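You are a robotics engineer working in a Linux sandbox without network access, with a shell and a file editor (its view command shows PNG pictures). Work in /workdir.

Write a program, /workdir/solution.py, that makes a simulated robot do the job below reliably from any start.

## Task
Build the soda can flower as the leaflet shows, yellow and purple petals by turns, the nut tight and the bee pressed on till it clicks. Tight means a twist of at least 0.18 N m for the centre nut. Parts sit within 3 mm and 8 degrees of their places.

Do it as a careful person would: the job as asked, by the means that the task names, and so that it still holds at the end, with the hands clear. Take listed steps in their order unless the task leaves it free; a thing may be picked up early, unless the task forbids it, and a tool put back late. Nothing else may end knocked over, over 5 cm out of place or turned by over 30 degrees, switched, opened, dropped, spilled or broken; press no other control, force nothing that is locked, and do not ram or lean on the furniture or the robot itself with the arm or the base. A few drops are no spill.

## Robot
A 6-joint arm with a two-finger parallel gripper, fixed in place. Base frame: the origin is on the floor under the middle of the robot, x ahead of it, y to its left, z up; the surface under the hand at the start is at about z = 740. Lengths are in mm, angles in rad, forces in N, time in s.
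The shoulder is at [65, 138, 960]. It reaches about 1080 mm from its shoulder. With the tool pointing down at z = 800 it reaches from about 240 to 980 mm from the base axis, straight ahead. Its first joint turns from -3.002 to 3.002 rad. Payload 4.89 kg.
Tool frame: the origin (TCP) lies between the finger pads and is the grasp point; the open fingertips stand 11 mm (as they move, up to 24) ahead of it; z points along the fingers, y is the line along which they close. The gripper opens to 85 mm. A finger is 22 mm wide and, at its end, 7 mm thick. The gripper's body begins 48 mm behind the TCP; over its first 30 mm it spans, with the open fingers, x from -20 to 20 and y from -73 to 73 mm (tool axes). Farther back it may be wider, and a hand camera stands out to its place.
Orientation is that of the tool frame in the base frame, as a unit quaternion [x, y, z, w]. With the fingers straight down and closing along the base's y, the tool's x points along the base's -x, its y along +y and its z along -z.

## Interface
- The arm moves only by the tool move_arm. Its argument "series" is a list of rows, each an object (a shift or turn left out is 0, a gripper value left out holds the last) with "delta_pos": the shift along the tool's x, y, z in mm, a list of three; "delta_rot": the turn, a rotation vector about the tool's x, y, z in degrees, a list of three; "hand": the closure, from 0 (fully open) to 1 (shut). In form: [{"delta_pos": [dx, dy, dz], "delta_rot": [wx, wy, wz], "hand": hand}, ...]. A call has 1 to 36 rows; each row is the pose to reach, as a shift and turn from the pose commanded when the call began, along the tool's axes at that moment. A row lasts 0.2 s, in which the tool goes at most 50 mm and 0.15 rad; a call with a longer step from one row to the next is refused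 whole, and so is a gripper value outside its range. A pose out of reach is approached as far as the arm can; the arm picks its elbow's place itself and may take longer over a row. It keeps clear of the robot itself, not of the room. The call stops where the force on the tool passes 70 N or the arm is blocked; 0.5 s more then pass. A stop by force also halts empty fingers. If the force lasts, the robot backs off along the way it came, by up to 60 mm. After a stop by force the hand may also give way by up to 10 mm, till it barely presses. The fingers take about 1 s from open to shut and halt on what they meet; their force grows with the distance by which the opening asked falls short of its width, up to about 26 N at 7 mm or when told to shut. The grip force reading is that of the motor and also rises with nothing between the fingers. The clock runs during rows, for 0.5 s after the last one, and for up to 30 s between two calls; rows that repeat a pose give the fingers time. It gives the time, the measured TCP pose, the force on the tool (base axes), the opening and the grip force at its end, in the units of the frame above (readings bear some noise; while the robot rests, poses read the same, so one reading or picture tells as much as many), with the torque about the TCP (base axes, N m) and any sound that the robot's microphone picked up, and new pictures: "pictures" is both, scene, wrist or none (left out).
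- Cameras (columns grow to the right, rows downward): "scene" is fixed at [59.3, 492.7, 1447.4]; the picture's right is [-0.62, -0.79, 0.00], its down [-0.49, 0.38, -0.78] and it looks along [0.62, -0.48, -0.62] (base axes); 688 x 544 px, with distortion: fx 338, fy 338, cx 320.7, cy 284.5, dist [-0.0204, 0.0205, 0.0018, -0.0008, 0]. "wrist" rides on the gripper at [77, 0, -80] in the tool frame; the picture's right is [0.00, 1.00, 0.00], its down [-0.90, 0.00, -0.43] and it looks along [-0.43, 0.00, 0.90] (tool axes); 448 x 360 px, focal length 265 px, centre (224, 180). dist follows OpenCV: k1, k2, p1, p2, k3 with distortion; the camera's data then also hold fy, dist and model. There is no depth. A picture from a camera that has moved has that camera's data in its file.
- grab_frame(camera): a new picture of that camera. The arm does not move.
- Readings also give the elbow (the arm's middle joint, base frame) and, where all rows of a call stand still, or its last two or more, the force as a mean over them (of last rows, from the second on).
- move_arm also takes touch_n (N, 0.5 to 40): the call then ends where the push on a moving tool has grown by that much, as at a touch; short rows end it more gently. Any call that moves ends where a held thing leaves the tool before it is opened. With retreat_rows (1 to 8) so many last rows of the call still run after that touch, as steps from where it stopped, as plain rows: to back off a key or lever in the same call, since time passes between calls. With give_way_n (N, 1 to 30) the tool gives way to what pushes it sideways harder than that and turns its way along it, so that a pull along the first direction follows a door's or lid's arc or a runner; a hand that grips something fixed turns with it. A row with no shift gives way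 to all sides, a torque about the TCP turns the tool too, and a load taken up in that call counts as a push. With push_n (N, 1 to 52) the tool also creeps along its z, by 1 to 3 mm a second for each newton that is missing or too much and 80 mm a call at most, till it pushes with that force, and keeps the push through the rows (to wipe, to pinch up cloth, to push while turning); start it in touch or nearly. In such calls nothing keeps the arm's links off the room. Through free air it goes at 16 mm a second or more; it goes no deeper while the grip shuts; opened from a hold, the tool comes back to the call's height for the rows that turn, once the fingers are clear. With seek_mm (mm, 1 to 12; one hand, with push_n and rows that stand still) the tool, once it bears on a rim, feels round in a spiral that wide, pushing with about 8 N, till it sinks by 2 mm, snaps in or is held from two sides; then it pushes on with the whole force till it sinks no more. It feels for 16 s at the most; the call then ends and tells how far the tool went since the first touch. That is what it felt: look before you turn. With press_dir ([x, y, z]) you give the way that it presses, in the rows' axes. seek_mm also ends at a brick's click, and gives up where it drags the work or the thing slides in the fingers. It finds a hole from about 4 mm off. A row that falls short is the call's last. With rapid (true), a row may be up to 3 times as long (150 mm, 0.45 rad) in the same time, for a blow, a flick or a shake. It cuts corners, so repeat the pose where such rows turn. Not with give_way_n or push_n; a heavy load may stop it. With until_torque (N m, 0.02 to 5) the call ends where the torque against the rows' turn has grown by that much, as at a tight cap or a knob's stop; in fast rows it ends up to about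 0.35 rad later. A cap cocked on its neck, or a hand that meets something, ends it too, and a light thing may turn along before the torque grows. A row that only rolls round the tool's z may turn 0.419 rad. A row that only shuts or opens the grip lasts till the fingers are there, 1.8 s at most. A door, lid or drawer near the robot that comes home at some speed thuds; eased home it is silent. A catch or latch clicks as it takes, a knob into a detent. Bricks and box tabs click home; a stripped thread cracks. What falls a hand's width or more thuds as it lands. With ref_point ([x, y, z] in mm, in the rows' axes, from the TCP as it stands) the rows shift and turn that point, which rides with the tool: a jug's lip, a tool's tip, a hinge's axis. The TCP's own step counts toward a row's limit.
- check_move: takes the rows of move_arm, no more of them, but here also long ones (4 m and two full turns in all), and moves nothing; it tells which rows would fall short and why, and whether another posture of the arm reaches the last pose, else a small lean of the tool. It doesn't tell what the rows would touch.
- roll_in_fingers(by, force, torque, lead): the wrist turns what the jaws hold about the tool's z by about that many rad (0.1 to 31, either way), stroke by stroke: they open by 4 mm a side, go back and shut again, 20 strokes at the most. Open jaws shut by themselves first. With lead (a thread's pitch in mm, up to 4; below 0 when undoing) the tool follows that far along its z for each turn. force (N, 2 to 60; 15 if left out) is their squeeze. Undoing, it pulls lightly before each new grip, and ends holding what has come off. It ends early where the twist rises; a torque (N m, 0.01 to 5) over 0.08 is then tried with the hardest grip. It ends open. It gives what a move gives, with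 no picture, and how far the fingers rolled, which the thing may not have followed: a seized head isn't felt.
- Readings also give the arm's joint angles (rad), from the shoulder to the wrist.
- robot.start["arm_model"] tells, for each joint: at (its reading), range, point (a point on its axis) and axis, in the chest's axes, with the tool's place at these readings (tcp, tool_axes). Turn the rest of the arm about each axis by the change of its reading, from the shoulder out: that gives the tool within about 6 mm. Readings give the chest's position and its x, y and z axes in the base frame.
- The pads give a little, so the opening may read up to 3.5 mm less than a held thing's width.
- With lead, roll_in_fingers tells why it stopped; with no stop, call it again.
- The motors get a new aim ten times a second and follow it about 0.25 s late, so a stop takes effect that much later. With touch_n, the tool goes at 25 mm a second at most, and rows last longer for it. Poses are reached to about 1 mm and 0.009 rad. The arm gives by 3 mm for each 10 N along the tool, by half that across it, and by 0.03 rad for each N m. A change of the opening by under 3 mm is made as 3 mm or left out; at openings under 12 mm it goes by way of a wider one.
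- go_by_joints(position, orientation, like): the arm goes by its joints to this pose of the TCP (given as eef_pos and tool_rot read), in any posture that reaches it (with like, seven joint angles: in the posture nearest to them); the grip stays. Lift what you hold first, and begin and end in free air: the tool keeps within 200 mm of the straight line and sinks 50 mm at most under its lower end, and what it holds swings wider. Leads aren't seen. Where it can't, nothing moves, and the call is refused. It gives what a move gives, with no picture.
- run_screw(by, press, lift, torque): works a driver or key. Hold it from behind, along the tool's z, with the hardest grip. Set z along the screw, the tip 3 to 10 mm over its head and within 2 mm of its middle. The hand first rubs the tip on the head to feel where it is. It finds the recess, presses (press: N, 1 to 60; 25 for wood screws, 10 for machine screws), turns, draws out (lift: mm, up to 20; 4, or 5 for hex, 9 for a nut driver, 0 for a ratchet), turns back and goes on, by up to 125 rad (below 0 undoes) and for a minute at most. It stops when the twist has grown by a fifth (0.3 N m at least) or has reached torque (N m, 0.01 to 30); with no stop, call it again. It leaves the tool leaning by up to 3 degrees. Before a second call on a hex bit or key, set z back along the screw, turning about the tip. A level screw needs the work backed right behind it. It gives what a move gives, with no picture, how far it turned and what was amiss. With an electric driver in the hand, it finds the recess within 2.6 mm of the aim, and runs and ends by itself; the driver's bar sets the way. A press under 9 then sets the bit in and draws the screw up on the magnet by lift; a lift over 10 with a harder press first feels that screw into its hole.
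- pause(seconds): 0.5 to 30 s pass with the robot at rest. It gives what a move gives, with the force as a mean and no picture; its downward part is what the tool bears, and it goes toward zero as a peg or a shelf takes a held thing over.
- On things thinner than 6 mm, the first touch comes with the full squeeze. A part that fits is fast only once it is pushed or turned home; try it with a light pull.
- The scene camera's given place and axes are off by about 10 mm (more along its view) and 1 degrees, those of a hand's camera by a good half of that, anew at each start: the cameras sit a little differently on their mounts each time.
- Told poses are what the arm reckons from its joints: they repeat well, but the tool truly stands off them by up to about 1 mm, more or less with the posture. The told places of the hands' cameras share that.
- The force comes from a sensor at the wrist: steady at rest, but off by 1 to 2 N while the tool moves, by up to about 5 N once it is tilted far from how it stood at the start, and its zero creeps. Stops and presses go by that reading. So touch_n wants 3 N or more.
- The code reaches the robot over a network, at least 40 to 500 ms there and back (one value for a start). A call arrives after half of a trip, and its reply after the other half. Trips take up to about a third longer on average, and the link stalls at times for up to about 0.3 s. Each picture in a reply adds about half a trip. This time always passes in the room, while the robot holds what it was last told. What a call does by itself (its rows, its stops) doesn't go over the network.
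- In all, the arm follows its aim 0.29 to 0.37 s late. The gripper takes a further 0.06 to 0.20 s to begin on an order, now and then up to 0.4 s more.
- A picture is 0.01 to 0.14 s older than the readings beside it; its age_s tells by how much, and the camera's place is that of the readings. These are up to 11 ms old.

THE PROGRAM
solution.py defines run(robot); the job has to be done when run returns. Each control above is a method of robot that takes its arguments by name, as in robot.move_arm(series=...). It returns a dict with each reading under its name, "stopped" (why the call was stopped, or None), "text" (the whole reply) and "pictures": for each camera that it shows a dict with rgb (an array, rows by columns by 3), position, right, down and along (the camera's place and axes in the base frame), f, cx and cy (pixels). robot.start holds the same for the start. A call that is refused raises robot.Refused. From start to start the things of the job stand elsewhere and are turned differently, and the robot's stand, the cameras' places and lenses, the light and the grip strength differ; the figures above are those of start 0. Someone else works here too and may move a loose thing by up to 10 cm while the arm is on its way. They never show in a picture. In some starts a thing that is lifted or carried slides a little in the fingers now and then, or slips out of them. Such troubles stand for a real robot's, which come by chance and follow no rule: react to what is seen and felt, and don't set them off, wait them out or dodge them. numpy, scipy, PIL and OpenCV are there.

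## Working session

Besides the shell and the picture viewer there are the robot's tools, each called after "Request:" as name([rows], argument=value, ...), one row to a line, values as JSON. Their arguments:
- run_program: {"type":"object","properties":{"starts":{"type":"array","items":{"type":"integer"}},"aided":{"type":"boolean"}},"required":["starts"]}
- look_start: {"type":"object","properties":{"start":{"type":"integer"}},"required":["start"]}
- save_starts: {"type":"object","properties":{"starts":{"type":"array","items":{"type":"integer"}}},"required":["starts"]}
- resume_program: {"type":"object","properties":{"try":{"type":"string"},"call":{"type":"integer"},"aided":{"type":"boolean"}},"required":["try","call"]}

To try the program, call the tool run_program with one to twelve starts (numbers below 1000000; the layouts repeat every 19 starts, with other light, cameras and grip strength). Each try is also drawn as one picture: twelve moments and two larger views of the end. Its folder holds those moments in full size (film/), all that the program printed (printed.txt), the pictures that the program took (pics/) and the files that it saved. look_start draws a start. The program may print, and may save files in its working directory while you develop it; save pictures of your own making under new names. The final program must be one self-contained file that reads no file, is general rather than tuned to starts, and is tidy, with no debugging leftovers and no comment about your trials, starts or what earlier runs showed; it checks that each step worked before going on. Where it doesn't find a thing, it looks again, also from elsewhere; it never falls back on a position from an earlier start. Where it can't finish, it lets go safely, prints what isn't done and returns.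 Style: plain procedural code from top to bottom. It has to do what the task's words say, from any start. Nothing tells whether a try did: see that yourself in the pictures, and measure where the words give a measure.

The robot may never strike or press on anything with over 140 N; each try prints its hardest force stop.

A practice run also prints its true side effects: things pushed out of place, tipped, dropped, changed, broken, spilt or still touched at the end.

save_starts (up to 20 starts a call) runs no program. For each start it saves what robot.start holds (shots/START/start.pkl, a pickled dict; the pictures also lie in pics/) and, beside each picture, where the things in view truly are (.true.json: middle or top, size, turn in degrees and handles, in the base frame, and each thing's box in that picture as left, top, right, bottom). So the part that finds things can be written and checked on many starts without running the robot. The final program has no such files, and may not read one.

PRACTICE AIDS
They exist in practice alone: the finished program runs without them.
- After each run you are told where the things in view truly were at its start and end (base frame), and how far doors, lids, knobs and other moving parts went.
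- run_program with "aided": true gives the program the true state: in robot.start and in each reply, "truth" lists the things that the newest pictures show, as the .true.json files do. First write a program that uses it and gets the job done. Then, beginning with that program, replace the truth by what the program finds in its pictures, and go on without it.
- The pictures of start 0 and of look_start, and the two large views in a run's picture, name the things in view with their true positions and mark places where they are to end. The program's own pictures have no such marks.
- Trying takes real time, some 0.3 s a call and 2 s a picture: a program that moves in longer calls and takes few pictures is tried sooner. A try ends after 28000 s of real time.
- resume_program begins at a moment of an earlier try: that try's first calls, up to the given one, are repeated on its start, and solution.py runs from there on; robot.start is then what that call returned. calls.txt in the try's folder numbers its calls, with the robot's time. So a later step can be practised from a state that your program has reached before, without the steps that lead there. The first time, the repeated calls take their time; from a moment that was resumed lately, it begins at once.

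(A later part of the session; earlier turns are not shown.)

```bash
cd /workdir && cat src/40_parts.py src/50_survey.py
```

```text
# ---------------------------------------------------------------- shapes of the parts
# A ring part's origin is the middle of its underside. A petal's origin is the foot of its
# knob, with z up the knob and x towards the blade.

TABLE_Z, STEM_TOP, HUB_THICK, SLOT_RADIUS = 740.0, 934.0, 14.0, 44.0
KNOB_RADIUS, KNOB_HEIGHT = 6.45, 16.7
TAB_END = np.array([0.0, 0.0, -12.0])

# Blades as stations along x, with the half width and the height of the edge there.
PETAL_BLADE = ([7, 14, 22, 30, 38, 46, 54, 60, 65, 68], [4.6, 8.0, 11.6, 14.4, 16.0, 15.6, 13.0, 9.3, 5.0, 1.9],
               [2.9, 5.4, 8.1, 10.6, 12.7, 14.2, 15.2, 15.5, 15.7, 15.4])
LEAF_BLADE = ([14, 22, 30, 38, 46, 54, 60, 65], [6.5, 9.9, 12.6, 14.0, 13.6, 10.7, 7.4, 3.3],
              [4.4, 6.7, 8.8, 10.8, 12.8, 13.3, 13.6, 13.4])
SEPAL_BLADE = [13, 18, 23, 28, 33], [5.3, 6.6, 7.2, 6.9, 5.1], [3.8, 4.7, 5.7, 6.5, 6.8]


def ring(radius, z, count=12, first=0.0):
    return radius * spoke(first + np.arange(count) * 360 / count) + z * UP


def arms(radii, z, count):
    return np.vstack([ring(radius, z, count) for radius in radii])


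def arc(radius, z, angles):
    return radius * spoke(angles) + z * UP, spoke(angles + 90)


def circle(radius, z, count=28):
    return arc(radius, z, np.arange(count) * 360 / count)


def flanks(radius, heights, eye):
    """The two sides of an upright cylinder as the eye sees them."""
    aside = np.degrees(np.arccos(min(1.0, radius / np.hypot(eye[0], eye[1]))))
    points = np.array([radius * spoke(heading(eye) + s * aside) + z * UP for s in (-1, 1) for z in heights])
    return points, np.tile(UP, (len(points), 1))


def joined(*curves):
    return np.vstack([c[0] for c in curves]), np.vstack([c[1] for c in curves])


def blade(xs, across, margin=0.0, form=PETAL_BLADE):
    """Points on a blade; across runs from -1 to 1."""
    stations, halves, heights = form
    return np.array([[x, a * (np.interp(x, stations, halves) + margin), np.interp(x, stations, heights)]
                     for x in xs for a in across])


def knob_outline(eye):
    far_top = arc(KNOB_RADIUS - 0.2, KNOB_HEIGHT - 0.2, heading(-eye) + np.linspace(-70, 70, 11))
    near_foot = arc(KNOB_RADIUS, 0.0, heading(eye) + np.linspace(-60, 60, 7))
    return joined(far_top, near_foot, flanks(KNOB_RADIUS, np.linspace(3, 15, 7), eye))


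def tab_outline(eye):
    """The tab's two outer edges and the lower end of the face that is turned to the eye."""
    corners = np.array([(x, y, 0.0) for x in (-4.55, 4.55) for y in (-2.1, 2.1)])
    corners = corners[np.argsort(np.cross(unit(eye), unit(eye - corners))[:, 2])]
    sides = [corner + z * UP for corner in corners[[0, -1]] for z in (-10, -8, -6, -4)]
    near = np.sign(eye[0]) * np.array([4.55, 0, 0]) if abs(eye[0]) > abs(eye[1]) else np.sign(eye[1]) * np.array([0, 2.1, 0])
    along = unit(np.cross(UP, near))
    return np.array(sides + [near + s * along - 12 * UP for s in (-1, 0, 1)]), np.array([UP] * 8 + [along] * 3)


def blade_edges(xs, form=PETAL_BLADE):
    behind, points, ahead = (blade(xs + step, (-1, 1), 0.0, form) for step in (-2, 0, 2))
    return points, unit(ahead - behind)


def collar_outline(form, count, height):
    """The top of a collar and the edges of the blades round it."""
    points, tangents = blade_edges(np.arange(form[0][0], form[0][-1], 4.0), form)
    blades = [(points @ attitude(yaw).T, tangents @ attitude(yaw).T) for yaw in np.arange(count) * 360 / count]
    return joined(*blades, circle(9, height), circle(4.4, height - 1, 16))


def petal_outline(eye):
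    return joined(blade_edges(np.linspace(10, 64, 19)), knob_outline(eye))


def held_petal_outline(eye):
    """What shows of a petal between the fingers: the tab's end, the knob and the blade's point."""
    xs, side = np.linspace(54, 66, 5), np.sign(eye[0])
    tab_end = np.array([(4.55 * side, y, -12.0) for y in (-1, -0.5, 0, 0.5, 1)]), np.tile(spoke(90), (5, 1))
    points, tangents = knob_outline(eye)
    return joined(tab_end, (points[:18], tangents[:18]), blade_edges(xs))


def slot_outline(index):
    out, along = spoke(36 * index), spoke(36 * index + 90)
    points = [(SLOT_RADIUS + r) * out + s * 2.75 * along for r in (-3, -1, 1, 3) for s in (-1, 1)]
    points += [(SLOT_RADIUS + r) * out + s * along for r in (-5.3, 5.3) for s in (-0.8, 0.8)]
    return np.array(points) + (HUB_THICK - 0.6) * UP, np.array([out] * 8 + [along] * 4)


def hub_outline(eye, free=range(10)):
    points, tangents = circle(54.65, HUB_THICK, 20)
    return joined((points - 4 * tangents, tangents), (points + 4 * tangents, tangents), *map(slot_outline, free))


def wing_points(grow, count):
    a = np.radians(np.arange(count) * 360 / count)
    return np.vstack([np.column_stack([-1.0 + grow * 7.0 * np.cos(a), side * (12.2 + grow * 10.8 * np.sin(a)),
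                                       27.4 + 0 * a]) for side in (-1, 1)])


def bee_outline(eye):
    points = wing_points(1.0, 20)
    tangents = np.vstack([np.roll(wing, 1, 0) - np.roll(wing, -1, 0) for wing in np.split(points, 2)])
    return points, unit(tangents)


def stand_outline(eye):
    return joined(circle(66.0, 54.0, 48), circle(57.0, 53.0, 32))


def stem_outline(eye):
    top = STEM_TOP - TABLE_Z
    return joined(flanks(4.0, top - np.arange(2, 11, 2), eye), arc(4.0, top - 0.8, heading(-eye) + np.linspace(-80, 80, 13)))


KNOB_MARKS = np.vstack([ring(3.5, z, 4) for z in (4, 9, 14)])
ANY_BUT = {name: " ".join(other for other in PALETTE if other != name) for name in PALETTE}


def hub_marks(free):
    """The hub's colours on the stem, with knobs in all but the free slots."""
    mouths = [(SLOT_RADIUS + r) * spoke(36 * index) + (HUB_THICK - 0.5) * UP + s * spoke(36 * index + 90)
              for index in free for r in (-3, 0, 3) for s in (-1.5, 1.5)]
    knobs = [point + SLOT_RADIUS * spoke(36 * index) + HUB_THICK * UP for index in range(10) if index not in free
             for point in ring(4.5, KNOB_HEIGHT - 1, 6)]
    return [(np.array(mouths + knobs), ANY_BUT["wood"] + " dark")]


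def petal_marks(colour):
    return [(KNOB_MARKS, "brown black"),
            (blade((14, 20, 27, 34, 41, 48, 54), (-0.7, -0.25, 0.25, 0.7)), colour + " white"),
            (blade((16, 24, 32, 40, 48, 56, 63), (-1, 1), 3.5), ANY_BUT[colour].replace("white", ""))]


# marks: groups of points with the colours they show. seeds: colours, height and area of the patch
# that gives a part away. period: the turn after which it looks the same. width, opening, tips: how
# it is gripped. bulk: spheres (x, y, z, radius) that cover it.
SHAPES = {
    "spacer": SimpleNamespace(
        marks=[(ring(7, 16), "wood yellow"), (ring(1.2, 15, 4), "dark"), (ring(19, 8), "table")],
        outline=lambda eye: joined(circle(8.5, 16), circle(4.4, 15, 16)), seeds=[("wood yellow", 9, 120, 700)],
        period=0, height=16, width=16.5, opening=34, tips=5, bulk=[(0, 0, 8, 11)]),
    "leaves": SimpleNamespace(
        marks=[(np.array([(s * x, y, 7) for s in (-1, 1) for x in (30, 40, 50) for y in (-6, 0, 6)]), "green white"),
               (ring(1.2, 11, 4), "dark"),
               (np.array([(x, s * y, 7) for s in (-1, 1) for x, y in ((-45, 21), (-18, 16), (0, 19), (18, 16), (45, 21))]), "table")],
        outline=lambda eye: collar_outline(LEAF_BLADE, 2, 12), seeds=[("green white", 8, 1500, 4200)],
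        period=180, height=12, width=17.9, opening=34, tips=4, bulk=[(x, 0, 6, 14) for x in range(-56, 57, 16)]),
    "calyx": SimpleNamespace(
        marks=[(arms((17, 23, 29), 9, 5), "green white"), (ring(1.2, 15, 4), "dark"),
               (np.vstack([ring(30, 9, 5, 36), ring(48, 9, 10)]), "table")],
        outline=lambda eye: collar_outline(SEPAL_BLADE, 5, 16), seeds=[("green white", 9, 1500, 4800)],
        period=72, height=16, width=17.7, opening=30, tips=9, bulk=[(*point, 13) for point in arms((10, 28), 6, 5)]),
    "hub": SimpleNamespace(
        marks=[(np.vstack([ring(28, 14), ring(46, 14, 10, 18)]), "wood yellow white"),
               (arms((42, 44, 46), 13.5, 10), "dark"), (ring(66, 7, 16), ANY_BUT["wood"])],
        outline=hub_outline, seeds=[("wood white", 12, 7500, 13000)],
        period=36, height=26, width=26, opening=42, tips=16, bulk=[(*point, 7) for point in arms((24, 37, 48), 7, 20)] + [(0, 0, 13, 14)]),
    "dome": SimpleNamespace(
        marks=[(arms((9, 17), 14, 8), "white grey"), (ring(1.2, 13.6, 4), "dark"), (ring(35, 8, 16), "table")],
        outline=lambda eye: joined(circle(4.4, 13.6), circle(21.5, 16)), seeds=[("white grey", 12, 1100, 3200)],
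        period=0, height=16, width=52, opening=68, tips=6, bulk=[(*point, 13) for point in ring(15, 8, 6)]),
    "nut": SimpleNamespace(
        marks=[(ring(10, 14), "brown"), (ring(1.2, 13.5, 4), "dark"), (ring(23, 8, 16), "table")],
        outline=lambda eye: joined(circle(13.7, 14, 36), circle(4.2, 14, 16)), seeds=[("brown black", 9, 450, 1300)],
        period=0, height=14, width=27.5, opening=44, tips=3.5, bulk=[(0, 0, 7, 15)]),
    "bee": SimpleNamespace(
        marks=[(wing_points(0.55, 8), "white"), (ring(1.8, 21, 5) + [11.6, 0, 0], "dark"),
               (ring(1.8, 21, 5) + [-9.5, 0, 0], "yellow wood"), (ring(34, 20, 16), "table")],
        outline=bee_outline, seeds=[("white yellow", 26, 120, 1300)],
        period=360, height=29, width=47.6, opening=66, tips=12, bulk=[(0, y, 22, 12) for y in (-13, 0, 13)] + [(0, 0, 8, 10)]),
    "stand": SimpleNamespace(
        marks=[(ring(62, 54, 24), "clay brown"), (arms((25, 45), 52, 8), "grey")],
        outline=stand_outline, seeds=[("clay", 50, 11000, 20000)], period=0,
        bulk=[(*point, 14) for z in (14, 40) for point in arms((25, 52), z, 20)] + [(0, 0, z, 5) for z in range(60, 191, 10)]),
}
for colour in ("yellow", "purple"):
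    SHAPES[colour] = SimpleNamespace(
        marks=petal_marks(colour), outline=petal_outline, seeds=[(colour, 22, 250, 2200)], period=360, width=12.7, opening=21,
        tips=6.5, bulk=[(0, 0, 9, 8), (0, 0, -6, 6)] + [(*point, 6) for point in blade(range(16, 68, 10), (-0.6, 0.6))])
# A petal on its side shows little more than knob and tab from above.
SHAPES["lying"] = SimpleNamespace(
    **{**vars(SHAPES["yellow"]), "seeds": [("wood", 15, 40, 330), ("brown", 15, 80, 400)], "outline": lambda eye: joined(knob_outline(eye), tab_outline(eye)),
       "marks": [(KNOB_MARKS, "brown black"), (np.array([(x, 0, z) for x in (-2.5, 2.5) for z in (-9, -6, -3)]), "wood"),
                 (np.array([(x, 0, z) for x in (-13, 13) for z in (-10, -4, 13, 19)] + [(0, 0, 26)]), "table"),
                 (np.array([(x, 0, z) for x in (-9, 9) for z in (-10, -6)] + [(0, 0, -17)]), ANY_BUT["wood"])]})


# ---------------------------------------------------------------- finding the parts

CELL = 6.0
GRID = np.stack(np.meshgrid(np.arange(180, 1230, CELL), np.arange(-860, 600, CELL), [TABLE_Z], indexing="ij"), -1)[:, :, 0]
NEEDED = {"stand": 1, "hub": 1, "spacer": 3, "leaves": 2, "calyx": 1, "dome": 1, "nut": 1, "bee": 1, "yellow": 5, "purple": 5}
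PETALS = ("yellow", "purple")
FLAT = np.array([1.0, 1.0, 0.0, 0.0, 0.0, 1.0])


def cell_of(point):
    index = np.round((np.asarray(point)[:2] - GRID[0, 0, :2]) / CELL).astype(int)
    return tuple(np.clip(index, 0, np.array(GRID.shape[:2]) - 1))


def morph(mask, operation, radius):
    return cv2.morphologyEx(mask.astype(np.uint8), operation, disc(round(radius / CELL))) > 0


def map_table(views):
    """Maps where the table is, where it is bare, and where wood, paper or something big stands on it."""
    labels = np.array([labels_at(view, GRID) for view in views])
    seen = np.maximum((labels != HIDDEN).sum(0), 1)
    bare = morph(among(labels, "table").sum(0) > 0.2 * seen, cv2.MORPH_OPEN, 6)
    _, patches, stats, _ = cv2.connectedComponentsWithStats(bare.astype(np.uint8))
    bare = patches == 1 + stats[1:, cv2.CC_STAT_AREA].argmax()
    corners = cv2.boxPoints(cv2.minAreaRect(cv2.findNonZero(bare.astype(np.uint8))))
    top = cv2.fillConvexPoly(np.zeros(bare.shape, np.uint8), np.round(corners).astype(np.int32), 1) > 0
    covered = top & ~morph(bare, cv2.MORPH_OPEN, 12)
    big = morph(morph(covered, cv2.MORPH_OPEN, 80), cv2.MORPH_DILATE, 36) & covered
    wood = sum(among(labels_at(view, GRID + 19 * UP), "wood") for view in views) > 0.55 * seen
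    state.table = SimpleNamespace(top=top, bare=bare, big=big, wood=wood, white=among(labels, "white grey").sum(0) > 0.5 * seen)


def views_of(point, views, count):
    """The nearest views that show the point and what is round it."""
    showing = [view for view in views if np.mean(labels_at(view, point + ring(25, 0, 6)) != HIDDEN) > 0.8]
    return sorted(showing, key=lambda view: np.linalg.norm(view.eye - point))[:count]


def seeds_for(kind, views):
    """Places on the table where patches of the part's colours lie."""
    near_table = morph(state.table.bare, cv2.MORPH_DILATE, 72) & ~state.table.big
    seeds = []
    for names, height, least, most in SHAPES[kind].seeds:
        points = np.array([point for view in views for point in blobs(view, names, TABLE_Z + height, least, most)
                           if near_table[cell_of(point)] and angle_between(view.eye - point, UP) < 50])
        while len(points):
            near = np.linalg.norm(points[:, None] - points, axis=2) < 8 + np.sqrt(least) / 6
            group = near[near.sum(1).argmax()]
            seeds.append(points[group].mean(0))
            points = points[~group]
    return seeds


def middle_of(kind, pose):
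    """The point of a part that its patch of colour is centred on."""
    return pose[0] + pose[1] @ ([38, 0, 12] if kind in PETALS else [0, 0, 2] if kind == "lying" else [0, 0, 0])


def search_part(kind, seed, views):
    """The best match for a part near the seed, from the colours alone."""
    shape = SHAPES[kind]
    if kind in PETALS:
        turns = [(attitude(yaw, pitch), z) for yaw in range(0, 360, 12) for pitch, z in ((3, 31), (4, 22), (22, 10), (42, -2))]
        spread = [2.5, 2.5, 2.5, 5, 5, 4]
    elif kind == "lying":
        turns = [(attitude(yaw, 0, 90), 14) for yaw in range(0, 360, 15)]
        spread = [2, 2, 0.5, 0, 0, 6]
    else:
        turns = [(attitude(yaw), 0) for yaw in np.arange(0, shape.period or 1, 3 if kind == "hub" else 12)]
        spread = [3, 3, 0, 0, 0, 5 if shape.period else 0]
    guesses = [(level(seed, TABLE_Z + z) + shift - middle_of(kind, (0, R)), R)
               for R, z in turns for shift in [0 * UP, *ring(4.5, 0, 6), *ring(9, 0, 10)]]
    return search_pose(shape.marks, guesses, views, spread)


def measure_part(kind, pose, views):
    """Fits a loose part to the views; gives how sure the fit is, and the pose."""
    shape = SHAPES[kind]
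    if kind in PETALS:
        spread = [4, 4, 3, 5, 5, 6]
    else:
        spread = [4, 4, 0.3, 0.01, 0.01, 6 if shape.period else 0.01]
    share, pose = fit_pose(shape.outline, pose, views, spread, reaches=(3, 2, 1.5))
    return pose_match(shape.marks, pose, views) ** 2 * (0.5 + 0.5 * share), pose


def find_parts(kind, views, least, count=4):
    """All parts of a kind that the views show, the surest first; each is fitted to so many views."""
    found = []
    for seed in seeds_for(kind, views):
        near = views_of(seed, views, count)
        score, pose = search_part(kind, seed, near) if near else (0, None)
        if score ** 2 > least:
            score, pose = measure_part(kind, pose, near)
            found.append(SimpleNamespace(kind=kind, score=score, pose=pose))
    parts = []
    for part in sorted(found, key=lambda part: -part.score):
        if part.score > least and all(apart(middle_of(kind, part.pose), middle_of(kind, other.pose)) > 18 for other in parts):
            parts.append(part)
    return parts


# ---------------------------------------------------------------- calibration

def calibrate(views, hub):
    """Finds how the camera really sits on the hand from the hub's slots, seen from all sides."""
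    def hub_pose(x):
        return hub.pose[0] + [x[6], x[7], 0.0], turn([0, 0, x[8]]) @ hub.pose[1]

    points, tangents = hub_outline(UP)
    sightings = []
    for view in views:
        score, pose = search_part("hub", hub.pose[0], [view])
        share, (p, R) = fit_pose(hub_outline, pose, [view], [5, 5, 15, 1, 1, 3], reaches=(2.5, 2, 1.5))
        if score > 0.6 and share > 0.6:
            R = R @ turn([0, 0, -36 * round(heading(hub.pose[1].T @ R[:, 0]) / 36)])
            pixels, normals, weight = edges_near(view, points @ R.T + p, tangents @ R.T, 1.5)
            sightings.append((view, pixels, normals, weight * (labels_at(view, points @ R.T + p) != HIDDEN)))

    def misfit(x):
        p, R = hub_pose(x)
        errors = [x[:6] / [8, 8, 12, 0.7, 0.7, 0.7]]
        for view, pixels, normals, weight in sightings:
            place_camera(view, x[:6])
            errors.append(((project(view, points @ R.T + p) - pixels) * normals).sum(1) * weight)
        return np.concatenate(errors)

    result = least_squares(misfit, np.r_[state.mount, 0, 0, 0], loss="soft_l1", f_scale=0.5)
    state.mount, hub.pose = result.x[:6], hub_pose(result.x)
    return len(sightings), np.median(abs(result.fun))
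```

```bash
cd /workdir && cat src/60_plan.py
```

```text
# ---------------------------------------------------------------- keeping clear

ROOMY = 10.0


def spheres_of(kind, pose):
    bulk = np.array(SHAPES[kind].bulk, float)
    return np.column_stack([bulk[:, :3] @ pose[1].T + pose[0], bulk[:, 3]])


def footprint(spheres, margin):
    mask = np.zeros(GRID.shape[:2], np.uint8)
    for sphere in spheres:
        cv2.circle(mask, [int(index) for index in cell_of(sphere)[::-1]], round((sphere[3] + margin) / CELL), 1, -1)
    return mask > 0


def scenery(without=None, built=None):
    """Spheres round the stand, what is built on it and the loose parts."""
    things = [("stand", (state.stand, np.eye(3)))]
    things += [(kind, shifted(pose, state.stand)) for kind, pose in (state.built.values() if built is None else built)]
    things += [(part.kind, part.pose) for part in state.loose if part is not without]
    return np.vstack([spheres_of(kind, pose) for kind, pose in things])


def map_obstacles():
    """Fills racks, leaning leaflets, the wall and all unknown things with points."""
    table = state.table
    solid = table.top & ~table.bare
    rack = morph(solid & table.wood & ~table.big, cv2.MORPH_OPEN, 6)
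    for part in state.loose:
        rack &= part.kind in PETALS or ~footprint(spheres_of(part.kind, part.pose), 8 if part.kind == "lying" else 14)
    other = solid & ~footprint(scenery(), 14) & ~morph(rack, cv2.MORPH_DILATE, 18)
    near_clutter = morph(table.big & table.wood, cv2.MORPH_DILATE, 150) & ~morph(table.big, cv2.MORPH_DILATE, 18)
    slim = morph(other & near_clutter & morph(table.top, cv2.MORPH_ERODE, 48), cv2.MORPH_OPEN, 6)
    other = morph(other, cv2.MORPH_OPEN, 12) | morph(slim, cv2.MORPH_DILATE, 18)
    paper = other & table.big & (cv2.blur(table.white.astype(np.float32), (9, 9)) > 0.25)
    height = np.where(other, 910.0, np.where(rack, 758.0, 0.0))
    depth = np.zeros(paper.shape[1])
    for row in range(len(paper)):
        depth = (depth + CELL) * other[row]
        height[row] = np.where(paper[row], np.minimum(TABLE_Z + 1.8 * depth, 1020), height[row])
    wall = np.nonzero(table.bare.any(1))[0].max() + 2
    height[wall:wall + 1] = 1400
    tops = np.column_stack([GRID[height > 0][:, :2], height[height > 0]])
    rim = height - cv2.erode(height, np.ones((3, 3), np.uint8)) > 15
    sides = [GRID[rim & (height > z)] + (z - TABLE_Z) * UP for z in range(750, 1400, 10)]
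    state.obstacles = cKDTree(np.vstack([tops, *sides, [(0, 0, 0)]]))


def hand_spheres(gap):
    """Spheres round the hand in the tool frame; the first twelve are the fingertips."""
    half, tip = gap / 2, fingertip(gap)
    spheres = [(x, s * (half + 3.5), tip - z, 3.5) for s in (-1, 1) for x in (-7.5, 0, 7.5) for z in (3.5, 11)]
    for s in (-1, 1):
        spheres += [(x, s * (half + 7), tip - 22, 7) for x in (-5, 5)]
        spheres += [(0, s * (half + 12), tip - 38, 13), (0, s * max(half + 16, 38), -38, 18),
                    (0, s * (40 + 0.15 * gap), -62, 22), (0, s * 18, -68, 22)]
    return np.array(spheres + [(0, 0, z, 42) for z in (-112, -145, -180, -212)] + [(82, 0, -92, 27), (52, 0, -104, 20)])


def clearance(pose, gap, spheres, load=None):
    """Room in mm round hand, wrist and load at a tool pose; below zero where it collides or is out of reach."""
    p, R = pose
    _, last, spare, links = arm_posture(p, R)
    if spare < 0 or abs(last) > 172:
        return -1000.0
    body = hand_spheres(gap) if load is None else np.vstack([hand_spheres(gap), load])
    centres = np.vstack([p + body[:, :3] @ R.T, links])
    room = np.minimum(state.obstacles.query(centres, distance_upper_bound=120)[0], centres[:, 2] - TABLE_Z)
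    room = np.minimum(room, (cdist(centres, spheres[:, :3]) - spheres[:, 3]).min(1)) - np.r_[body[:, 3], [60] * len(links)]
    room[:12] = np.where(room[:12] < 2, 4 * room[:12] + 4, room[:12] + 10)
    return room.min()


def within_reach(pose, z, pull=0.0):
    """The pose lifted to the height z and drawn towards the robot until the arm reaches it."""
    inward = -unit(level(pose[0] - state.shoulder, 0))
    p = level(pose[0], max(z, pose[0][2])) + pull * inward
    for _ in range(25):
        if arm_posture(p, pose[1])[2] < 12:
            p = p + 12 * inward
    return p, pose[1]


def travel(goal, gap=None, look=False):
    """Goes to a tool pose by the first way that has room; tells whether the arm got there."""
    start, spheres = state.aim, scenery()
    width = max(finger_gap(), gap or 0)
    load = spheres_of(state.load.kind, state.load.held) if state.load else None
    wanted = min(18, clearance(start, width, spheres, load) - 1, clearance(goal, width, spheres, load) - 1)
    ways = [[]] + [[within_reach(start, z, pull), within_reach(goal, z, pull)]
                   for pull in (0, 60, 160) for z in (max(start[0][2], goal[0][2], 880), 1010, 1070)]
    best_room, best_poses = -np.inf, None
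    for way in ways:
        corners = [start] + [via for via in way if min(np.linalg.norm(via[0] - end[0]) for end in (start, goal)) > 3] + [goal]
        legs = list(zip(corners, corners[1:]))
        room = min(clearance(pose, width, spheres, load) for leg in legs for pose in poses_between(*leg, step=18))
        if room > best_room:
            best_room, best_poses = room, [pose for leg in legs for pose in poses_between(*leg) + [leg[1]]]
        if room >= wanted:
            break
    if best_room < min(wanted, 0) - 3:
        raise Stuck("the arm has no free way")
    return run_poses(best_poses, gap=gap, look=look)


def roomiest(options, room_of):
    """Of (penalty, choice) pairs the choice with the least penalty, counting lack of room as one too."""
    best_cost, best = np.inf, None
    for penalty, choice in sorted(options, key=lambda option: option[0]):
        if penalty >= best_cost:
            break
        room = room_of(choice)
        if room > 0 and penalty + 3 * max(0.0, ROOMY - room) < best_cost:
            best_cost, best = penalty + 3 * max(0.0, ROOMY - room), choice
    return best, best_cost


def viewpoint(target, towards_eye, distance, gap=85):
    """A free tool pose whose camera looks at the target from about this direction."""
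    options = []
    for yaw in range(-180, 180, 20):
        for pitch in (-30, -18, -6, 6, 18):
            R = downward(yaw, pitch)
            back = -R @ CAMERA_AXES[:, 2]
            for extra in (0, 50, 110):
                penalty = angle_between(back, towards_eye) + 0.15 * extra + 0.04 * swing(R, state.aim[1])
                options.append((penalty, (target + (distance + extra) * back - R @ CAMERA_AT, R)))
    spheres = scenery()
    return roomiest(options, lambda pose: clearance(pose, gap, spheres) - 10)[0]


# ---------------------------------------------------------------- the flower's plan

STACK = [("spacer", 52), ("leaves", 68), ("spacer", 80), ("leaves", 96), ("spacer", 108), ("calyx", 124), ("hub", 140)]
SEATS = {"dome": 153.5, "nut": 167.5, "bee": 184.0}


def slot_pose(index, hub):
    return compose(hub, (SLOT_RADIUS * spoke(36 * index) + HUB_THICK * UP, attitude(36 * index)))


def whole_flower():
    """All parts up to the petals at their places, relative to the stand."""
    stack = [(kind, (z * UP, attitude(state.axis))) for kind, z in STACK]
    return stack + [(PETALS[index % 2], slot_pose(index, stack[-1][1])) for index in range(10)]


def hub_pose():
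    return shifted(state.built["hub"][1], state.stand)


def places_for(kind):
    """The poses on the flower that the part may take now, each with its name."""
    if kind in PETALS:
        return [(index, slot_pose(index, hub_pose())) for index in range(PETALS.index(kind), 10, 2) if index not in state.built]
    yaw = heading(hub_pose()[1][:, 0]) if "hub" in state.built else state.axis
    period = 72 if kind == "bee" else SHAPES[kind].period or 12
    return [(kind, (level(state.stand, STEM_TOP + 5), attitude(yaw + offset))) for offset in range(0, 360, period)]


def grips_for(part):
    """Tool poses in the part's frame by which it can be taken, each with a penalty."""
    shape = SHAPES[part.kind]
    tip = fingertip(shape.width)
    if is_lying(part):
        up = np.array([0.0, np.sign(part.pose[1][2, 1]), 0.0])
        grips = []
        for lean in (25, 12, 0, 35):
            z = -np.cos(np.radians(lean)) * up - np.sin(np.radians(lean)) * UP
            wide = np.cos(np.radians(lean)) * UP - np.sin(np.radians(lean)) * up
            point = 7.5 * UP + np.interp(lean, [0, 25, 45], [-4.5, -1.5, 3]) * up + 11 * wide
            grips += [(abs(lean - 25) / 4, (point - tip * z, np.column_stack([s * wide, np.cross(z, s * wide), z]))) for s in (-1, 1)]
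        return grips
    if part.kind in PETALS:
        yaws = [(side + offset, abs(offset) / 3 + side / 12) for side in (0, 180) for offset in (0, -12, 12, -24, 24)]
    elif part.kind == "leaves":
        yaws = [(side + offset, abs(offset) / 3) for side in (0, 180) for offset in (0, -15, 15, -30, 30)]
    elif part.kind == "bee":
        yaws = [(0, 0), (180, 0)]
    else:
        yaws = [(yaw, 0) for yaw in range(0, 360, 12)]
    grips = []
    for pitch in (0, -10, 10, -20, 20):
        point = (shape.tips + max(0.0, 11 * np.sin(np.radians(abs(pitch))) - 1)) * UP
        for yaw, penalty in yaws:
            R = downward(yaw, pitch)
            grips.append((penalty + abs(pitch) * (1.0 if part.kind in PETALS else 2.5), (point - tip * R[:, 2], R)))
    return grips


def is_lying(part):
    return part.kind == "lying" or part.kind in PETALS and abs(part.pose[1][2, 1]) > 0.75


def grip_room(part, grip, spheres):
    tool = compose(part.pose, grip)
    return min(clearance(backed(tool, distance), SHAPES[part.kind].opening, spheres) for distance in (0, 15, 35, 60))


def place_room(kind, tool, spheres):
    gap = SHAPES[kind].opening if kind in PETALS else SHAPES[kind].width
    return min(clearance(shifted(tool, height * UP), gap, spheres) for height in (1, 30))


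def choose_grip(part, places=None, built=None):
    """The best grip that has room on the table and, if places are given, at one of them; and its cost."""
    spheres = scenery(part, built)

    def room_of(grip):
        room = grip_room(part, grip, spheres)
        if room > 0 and places and not any(place_room(part.kind, compose(pose, grip), spheres) > 0 for _, pose in places):
            return -1.0
        return room

    def awkwardness(grip):
        return abs(arm_posture(*compose(part.pose, grip))[1]) / 60

    return roomiest([(penalty + awkwardness(grip), grip) for penalty, grip in grips_for(part)], room_of)


def free_spot(part):
    """The nearest bare place on the table with plenty of room, well away from the flower."""
    bare = state.table.bare & ~footprint(scenery(part), 0)
    room = cv2.distanceTransform(np.pad(bare, 1).astype(np.uint8), cv2.DIST_L2, 5)[1:-1, 1:-1] * CELL
    reach = np.hypot(GRID[..., 0], GRID[..., 1])
    cost = np.linalg.norm(GRID - part.pose[0], axis=2) + 12 * np.maximum(0, 105 - room)
    cost += 12 * np.maximum(0, 290 - np.linalg.norm(GRID - state.stand, axis=2)) + 12 * np.maximum(0, abs(reach - 620) - 190)
    return GRID.reshape(-1, 3)[np.where(room > 45, cost, np.inf).argmin()]
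```

```bash
cd /workdir && cat src/70_actions.py src/80_run.py
```

```text
# ---------------------------------------------------------------- looking

SURVEY = ([(410, y, -12) for y in (280, 80, -120, -320, -520)] + [(570, y, -12) for y in (-520, -320, -120, 80, 280)]
          + [(690, 280, 3), (700, 80, 3), (700, -120, 3), (690, -320, 3), (660, -520, 8)])


def go(pose, gap=None, look=False):
    """Travels to the pose; gives the view from there if asked for."""
    if not travel(pose, gap, look):
        raise Setback("the arm stopped on its way")
    return take_view(state.reply) if look else None


def look_from(target, towards_eye, distance, gap=85):
    pose = viewpoint(target, towards_eye, distance, gap)
    return [go(pose, gap, look=True)] if pose else []


def rise():
    """Draws the hand up, clear of all that is on the table."""
    move(backed(state.aim, 30), step=15)
    move(within_reach(state.aim, 1060))


def look_round():
    """Takes pictures of the whole table from above."""
    rise()
    replies = []
    for x, y, pitch in SURVEY:
        R = downward(0, pitch)
        if move((np.array([x, y, 1130.0]) - R @ CAMERA_AT, R), gap=85, look=True):
            replies.append(state.reply)
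    if state.tint is None:
        state.tint = table_tint([reply["pictures"]["wrist"]["rgb"] for reply in replies[:10]])
    return [take_view(reply) for reply in replies]


def flower_spheres():
    return np.vstack([np.zeros((0, 4))] + [spheres_of(kind, shifted(pose, state.stand)) for kind, pose in state.built.values()])


def blank_out(view, spheres):
    for sphere in spheres:
        depth = (sphere[:3] - view.eye) @ view.axes[:, 2]
        if depth > 40:
            middle = [int(v) for v in project(view, sphere[:3])]
            cv2.circle(view.labels, middle, int(view.f * (sphere[3] + 5) / depth), HIDDEN, -1)


def still_needed(kind):
    return NEEDED[kind] - sum(built == kind for built, _ in state.built.values())


def take_stock(views):
    """Finds the loose parts in the views."""
    for view in views:
        blank_out(view, flower_spheres())
    state.loose = []
    for kind in NEEDED:
        if kind != "stand" and still_needed(kind):
            state.loose += find_parts(kind, views, 0.55)[:still_needed(kind)]
    missing = sum(map(still_needed, PETALS)) - sum(part.kind in PETALS for part in state.loose)
    if missing:
        lying = find_parts("lying", views, 0.3)
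        state.loose += [part for part in lying if all(apart(part.pose[0], other.pose[0]) > 20 for other in state.loose)][:missing]


def get_bearings():
    """Maps the table, calibrates the camera and finds the stand and the parts."""
    views = look_round()
    for calibrated in (False, True):
        map_table(views)
        stands, hubs = (find_parts(kind, views, 0.3, 4 if calibrated else 1) for kind in ("stand", "hub"))
        if not stands or not hubs:
            raise Setback("the stand or the hub is not in sight")
        state.stand = level(stands[0].pose[0], TABLE_Z)
        take_stock(views)
        map_obstacles()
        if not calibrated:
            middle = hubs[0].pose[0] + HUB_THICK * UP
            close = [view for side in (-90, 0, 90)
                     for view in look_from(middle, UP - 0.45 * spoke(heading(middle) + side), 190)]
            count, error = calibrate(close + views_of(middle, views, 5), hubs[0])
            if count < 5 or error > 0.6:
                raise Setback("the camera is not calibrated")
            for view in views:
                place_camera(view, state.mount)
    state.axis = arm_posture(state.stand + 200 * UP, downward())[0] + 18


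def unblocked(outline, pose, spheres):
    """The outline without the points that the spheres hide from the eye."""
    centres = (spheres[:, :3] - pose[0]) @ pose[1]

    def seen(eye):
        points, tangents = outline(eye)
        offsets = centres - points[:, None]
        along = (offsets * unit(eye - points)[:, None]).sum(2)
        free = ~((along > spheres[:, 3]) & ((offsets ** 2).sum(2) - along ** 2 < spheres[:, 3] ** 2)).any(1)
        return points[free], tangents[free]

    return seen


def in_the_way(view):
    """Spheres round all that may hide a part of the flower in this view."""
    held = [spheres_of(state.load.kind, compose((view.p, view.R), state.load.held))] if state.load else []
    return np.vstack([flower_spheres(), *held])


def track_stand(views):
    """Follows the pot and its stem; tells whether the views show them."""
    guess = state.stand, np.eye(3)
    outline = unblocked(lambda eye: joined(stand_outline(eye), stem_outline(eye)), guess, in_the_way(views[0]))
    share, pose = fit_pose(outline, guess, views, [3, 3, 0.3, 0.01, 0.01, 0.01])
    if share > 0.45:
        state.stand = level(pose[0], TABLE_Z)
    return share > 0.45


def track_hub(views):
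    """Follows the hub on the stem, and the petals with it; tells whether the views show it."""
    free = [index for index in range(10) if index not in state.built]
    p, R = hub_pose()
    spheres = in_the_way(views[0])
    fits = []
    for yaw in (0, -4, 4, -8, 8, -12, 12, -16, 16):
        guess = p, turn([0, 0, yaw]) @ R
        outline = unblocked(lambda eye: hub_outline(eye, free), guess, spheres[spheres[:, 2] > p[2] + 9])
        share, pose = fit_pose(outline, guess, views, [3, 3, 0.8, 0.3, 0.3, 3], reaches=(5, 3, 2, 1.5))
        fits.append((share * pose_match(hub_marks(free), pose, views), pose))
    score, pose = max(fits, key=lambda fit: fit[0])
    if score > 0.35:
        state.stand = level(pose[0], TABLE_Z)
        hub = (pose[0][2] - TABLE_Z) * UP, attitude(heading(pose[1][:, 0]))
        state.built["hub"] = "hub", hub
        state.built.update({index: (PETALS[index % 2], slot_pose(index, hub)) for index in range(10) if index not in free})
    return score > 0.35


def track_flower(views):
    return track_hub(views) if "hub" in state.built else track_stand(views)


def stem_top(view):
    """Where the stem's end is, by a view from above."""
    share, pose = fit_pose(stem_outline, (state.stand, np.eye(3)), [view], [1, 1, 0.01, 0.01, 0.01, 0.01], reaches=(3, 2, 1.5))
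    return level(pose[0] if share > 0.55 and apart(pose[0], state.stand) < 1.8 else state.stand, STEM_TOP)


def find_flower():
    """Looks for the stand, or the hub once it is on, from two sides."""
    kind = "hub" if "hub" in state.built else "stand"
    target = level(state.stand, 894 if kind == "hub" else 850)
    towards = heading(state.stand)
    views = [view for side in (-50, 50)
             for view in look_from(target, UP - 0.5 * spoke(towards + side), 190 if kind == "hub" else 250)]
    if not views:
        raise Stuck("the stand cannot be looked at")
    if not track_flower(views):
        guesses = [(state.stand + [x, y, 0], np.eye(3)) for x in range(-120, 121, 6) for y in range(-120, 121, 6)]
        state.stand = search_pose(SHAPES["stand"].marks, guesses, views, [3, 3, 0, 0, 0, 0])[1][0]
        if not track_flower(views):
            raise Setback("the " + kind + " is not where it was")
    return views


def recheck(part, views):
    """Measures a loose part anew in close views."""
    marks = SHAPES[part.kind].marks
    spread = [2, 2, 2, 3, 3, 3] if part.kind in PETALS else [2.5, 2.5, 0, 0, 0, 3 if SHAPES[part.kind].period else 0]
    guesses = part.pose, search_pose(marks, [part.pose], views, spread)[1]
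    part.score, part.pose = max((measure_part(part.kind, guess, views) for guess in guesses), key=lambda fit: fit[0])
    if part.score < 0.4 or pose_match(marks, part.pose, views[-1:]) < 0.5:
        raise Setback("the " + part.kind + " is not where it was")


def check_hold(part, view):
    """Measures how the part sits in the fingers; tells whether that is about how it was gripped."""
    tool = view.p, view.R
    if part.kind in PETALS:
        outline, spread = held_petal_outline, [1.5, 0.4, 1.0, 0.5, 3, 3]
    else:
        outline, spread = SHAPES[part.kind].outline, [1.5, 0.3, 0.7, 0.3, 1.5, 2 if SHAPES[part.kind].period else 0.01]
    guess = compose(tool, part.held)
    share, pose = fit_pose(outline, guess, [view], spread, view.R)
    if share > 0.45:
        part.held = compose(inverse(tool), pose)
    return share > 0.45 and np.linalg.norm(pose[0] - guess[0]) < 2 and swing(pose[1], guess[1]) < 5


# ---------------------------------------------------------------- handling

def pick_up(part, places=None):
    """Looks closely at the part, grips it and lifts it."""
    shape = SHAPES[part.kind]
    grip, _ = choose_grip(part, places)
    if grip is None:
        raise Stuck("the " + part.kind + " cannot be gripped where it lies")
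    views = []
    if part.kind in PETALS:
        side = part.pose[1][:, 1] * np.sign((state.aim[0] - part.pose[0]) @ part.pose[1][:, 1])
        views += look_from(middle_of(part.kind, part.pose), UP + 0.8 * side, 170)
    tool = compose(part.pose, grip)
    wide = 60 if part.kind in PETALS and clearance(backed(tool, 60), 60, scenery(part)) > 0 else shape.opening
    views.append(go(backed(tool, 60), wide, look=True))
    recheck(part, views)
    grip, _ = choose_grip(part, places)
    if grip is None:
        raise Stuck("the " + part.kind + " cannot be gripped where it lies")
    go(backed(compose(part.pose, grip), 60), shape.opening)
    if not move(backed(compose(part.pose, grip), 22), step=20, look=True):
        raise Setback("the hand met something over the " + part.kind)
    recheck(part, views + [take_view(state.reply)])
    if not feel(compose(part.pose, grip)):
        raise Setback("the fingers met something at the " + part.kind)
    gap = set_gap(48 if part.kind == "dome" else 0)
    if abs(gap - shape.width) > 2.5:
        set_gap(shape.opening)
        raise Setback("the fingers missed the " + part.kind)
    p, R = compose(inverse(tool_pose()), part.pose)
    part.held = p - [0, p[1] - inverse(grip)[0][1], 0], R
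    state.loose.remove(part)
    state.load = part
    out = part.pose[1][:, 2] if part.kind in PETALS and not is_lying(part) else UP
    if not (move(shifted(state.aim, 16 * out), step=5) and move(within_reach(state.aim, state.aim[0][2] + 30), step=15)):
        raise Setback("the " + part.kind + " did not come along")


def holding_at(pose):
    """The tool pose that holds the load at this pose."""
    return compose(pose, inverse(state.load.held))


def imbalance(index):
    """How lopsided the hub is loaded with one more petal in this slot."""
    return np.linalg.norm(sum(spoke(36 * slot) for slot in range(10) if slot == index or slot in state.built))


def best_place(places, height, drawback=lambda name: 0.0):
    """Of the named poses the one that the hand reaches with most ease."""
    spheres = scenery()
    options = []
    for name, pose in places:
        last = arm_posture(*holding_at(shifted(pose, height * UP)))[1]
        options.append((abs(last - arm_posture(*state.aim)[1]) / 30 + abs(last) / 60 + 30 * drawback(name), (name, pose)))
    place, _ = roomiest(options, lambda place: place_room(state.load.kind, holding_at(shifted(place[1], height * UP)), spheres))
    if place is None:
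        raise Setback("there is no room to place the " + state.load.kind)
    return place


def let_go(gap, clear):
    """Opens the fingers and draws them straight back."""
    set_gap(gap)
    state.load = None
    return move(backed(state.aim, clear), step=8, look=True)


def put_down(spot):
    """Sets the load on the table, a petal with its knob up."""
    part = state.load
    if part.kind in PETALS:
        roll = np.degrees(np.arctan2(part.held[1][2, 1], -part.held[1][2, 2]))
        rolls = [0] if abs(roll) < 30 else [-np.sign(roll) * angle for angle in (20, 30)]
        turns = [attitude(yaw, 22 if r == 0 else 12, r) for yaw in range(0, 360, 30) for r in rolls]
        hull = np.vstack([blade(PETAL_BLADE[0], (-1, 1)), [(x, y, -12) for x in (-4.7, 4.7) for y in (-2.2, 2.2)]])
        poses = [(level(spot - middle_of(part.kind, (0, R)), TABLE_Z + 1.5 - (hull @ R[2]).min()), R) for R in turns]
    else:
        poses = [(spot + UP, attitude(yaw)) for yaw in range(0, 360, 30)]
    _, pose = best_place(list(enumerate(poses)), 0)
    go(holding_at(shifted(pose, 40 * UP)))
    move(holding_at(shifted(pose, 12 * UP)), step=15)
    feel(holding_at(pose))
    let_go(SHAPES[part.kind].opening, 40)
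    part.pose = (level(pose[0], TABLE_Z + 12.8), attitude(heading(pose[1][:, 0]), 22)) if part.kind in PETALS else shifted(pose, -UP)
    state.loose.append(part)


def line_up(pose):
    """Holds the load at this pose and looks at it and the flower."""
    part = state.load
    view = go(holding_at(pose), look=True)
    if abs(finger_gap() - SHAPES[part.kind].width) > 2.5 or not check_hold(part, view):
        raise Setback("the " + part.kind + " has slid in the fingers")
    if not track_flower([view]):
        raise Setback("the flower is not where it was")
    return view


def thread(part, depth):
    """Leads the held part over the stem until its underside is at this height or it meets something."""
    _, (_, R) = best_place(places_for(part.kind), 0)
    ahead, aside = (unit(level(holding_at((UP, R))[1][:, axis], 0)) for axis in (0, 1))
    for offset in (0 * ahead, 0 * ahead, ahead, -ahead, aside, -aside):
        back = 62 if part.kind in ("leaves", "calyx", "hub") else 40
        top = stem_top(line_up((level(state.stand, STEM_TOP + 22) - back * ahead, R))) + offset
        move(holding_at((top + 14 * UP, R)))
        settle(holding_at((top + 3 * UP, R)), part.held[0])
        feel(holding_at((top - 6 * UP, R)), step=3, force=7)
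        if compose(tool_pose(), part.held)[0][2] < STEM_TOP - 4:
            feel(holding_at((level(top, depth), R)), force=6)
            return R
        move(holding_at((top + 14 * UP, R)), step=5)
    raise Setback("the " + part.kind + " did not go onto the stem")


def stack_ring(part, name, seat):
    """Slides a spacer, a collar, the hub or the dome down the stem."""
    depth = max(TABLE_Z + seat + (3 if name == "dome" else 1.5), 892 - part.held[0][2])
    R = thread(part, depth)
    state.built[name] = part.kind, (seat * UP, R)
    let_go(SHAPES[part.kind].width + (5 if name == "dome" else 12), STEM_TOP + 35 - state.aim[0][2])


def set_petal(part):
    """Puts the held petal's tab into a free slot of its colour."""
    index, _ = best_place(places_for(part.kind), 0, imbalance)
    for height in (24, 16):
        line_up(shifted(slot_pose(index, hub_pose()), height * UP))
    seat = slot_pose(index, hub_pose())
    settle(holding_at(shifted(seat, 13.5 * UP)), part.held[0] + part.held[1] @ TAB_END)
    move(holding_at(shifted(seat, 10 * UP)), step=1.5)
    state.built[index] = part.kind, shifted(seat, -state.stand)
    let_go(SHAPES[part.kind].opening, 30)


def screw_nut(part):
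    """Runs the nut down the thread until it is tight."""
    thread(part, TABLE_Z + SEATS["nut"])
    state.built["nut"] = "nut", (SEATS["nut"] * UP, np.eye(3))
    state.load = None
    for _ in range(6):
        reply = take_reply(state.robot.roll_in_fingers(by=20, force=20, torque=0.22, lead=1.25))
        if "rose to the torque" in (reply["stopped"] or ""):
            break
    else:
        raise Stuck("the nut does not get tight")
    move(backed(state.aim, 45), step=10, look=True)


def press_bee(part):
    """Presses the bee's cap onto the stem's end until it clicks."""
    R = thread(part, TABLE_Z + SEATS["bee"])
    for _ in range(10):
        move(shifted(state.aim, -2 * UP), step=2)
        if "snap" in state.reply["text"] or "click" in state.reply["text"] or abs(state.reply["wrist_force"][2]) > 45:
            break
    state.built["bee"] = "bee", (SEATS["bee"] * UP, R)
    let_go(SHAPES["bee"].opening, 45)


# ---------------------------------------------------------------- the job

def next_step():
    """The name and kind of the first part that the leaflet still asks for."""
    steps = [("hub" if kind == "hub" else kind + str(seat), kind) for kind, seat in STACK]
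    steps += [(index, colour) for first, colour in enumerate(PETALS) for index in range(first, 10, 2)]
    steps += [(kind, kind) for kind in SEATS]
    return next((step for step in steps if step[0] not in state.built), None)


def clear_the_way():
    """Moves one part that the finished flower would overhang; tells whether there was one."""
    for part in state.loose:
        if part.kind in (*PETALS, *SEATS) and apart(part.pose[0], state.stand) < 230 and not getattr(part, "moved", False):
            if choose_grip(part, None, whole_flower())[1] > choose_grip(part)[1] + 14:
                spot = free_spot(part)
                pick_up(part)
                put_down(spot)
                part.moved = True
                return True
    return False


def do_step(name, kind):
    parts = [part for part in state.loose if part.kind == kind]
    if not parts:
        raise Setback("no " + kind + " is in sight")
    places = places_for(kind)
    part = min(parts, key=lambda part: choose_grip(part)[1] + 0.01 * apart(part.pose[0], state.stand))
    pick_up(part, places)
    if kind in PETALS:
        set_petal(part)
    elif kind == "nut":
        screw_nut(part)
    elif kind == "bee":
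        press_bee(part)
    else:
        stack_ring(part, name, SEATS["dome"] if kind == "dome" else STACK[len(state.built)][1])
        if kind == "hub":
            find_flower()


def recover():
    """Frees the hand and looks at everything afresh."""
    if state.load and finger_gap() > 8:
        rise()
        put_down(free_spot(state.load))
    state.load = None
    if state.axis is None:
        get_bearings()
    else:
        take_stock(look_round())
    find_flower()


def build():
    setbacks, lost = 0, True
    while next_step():
        try:
            if lost:
                recover()
                lost = False
            if state.built or not clear_the_way():
                do_step(*next_step())
        except Setback as setback:
            print("Setback:", setback)
            setbacks, lost = setbacks + 1, True
            if setbacks > 5:
                raise Stuck(setback)


def run(robot):
    state.robot, state.shoulder = robot, np.array(robot.start["chest position"]) + [60, 0, 0]
    state.mount, state.tint, state.axis, state.built, state.loose, state.load = np.zeros(6), None, None, {}, [], None
    take_reply(robot.start)
    try:
        build()
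        print("The flower is built.")
    except Stuck as trouble:
        print("Not done from the", next_step()[1], "on:", trouble)
    rise()
```

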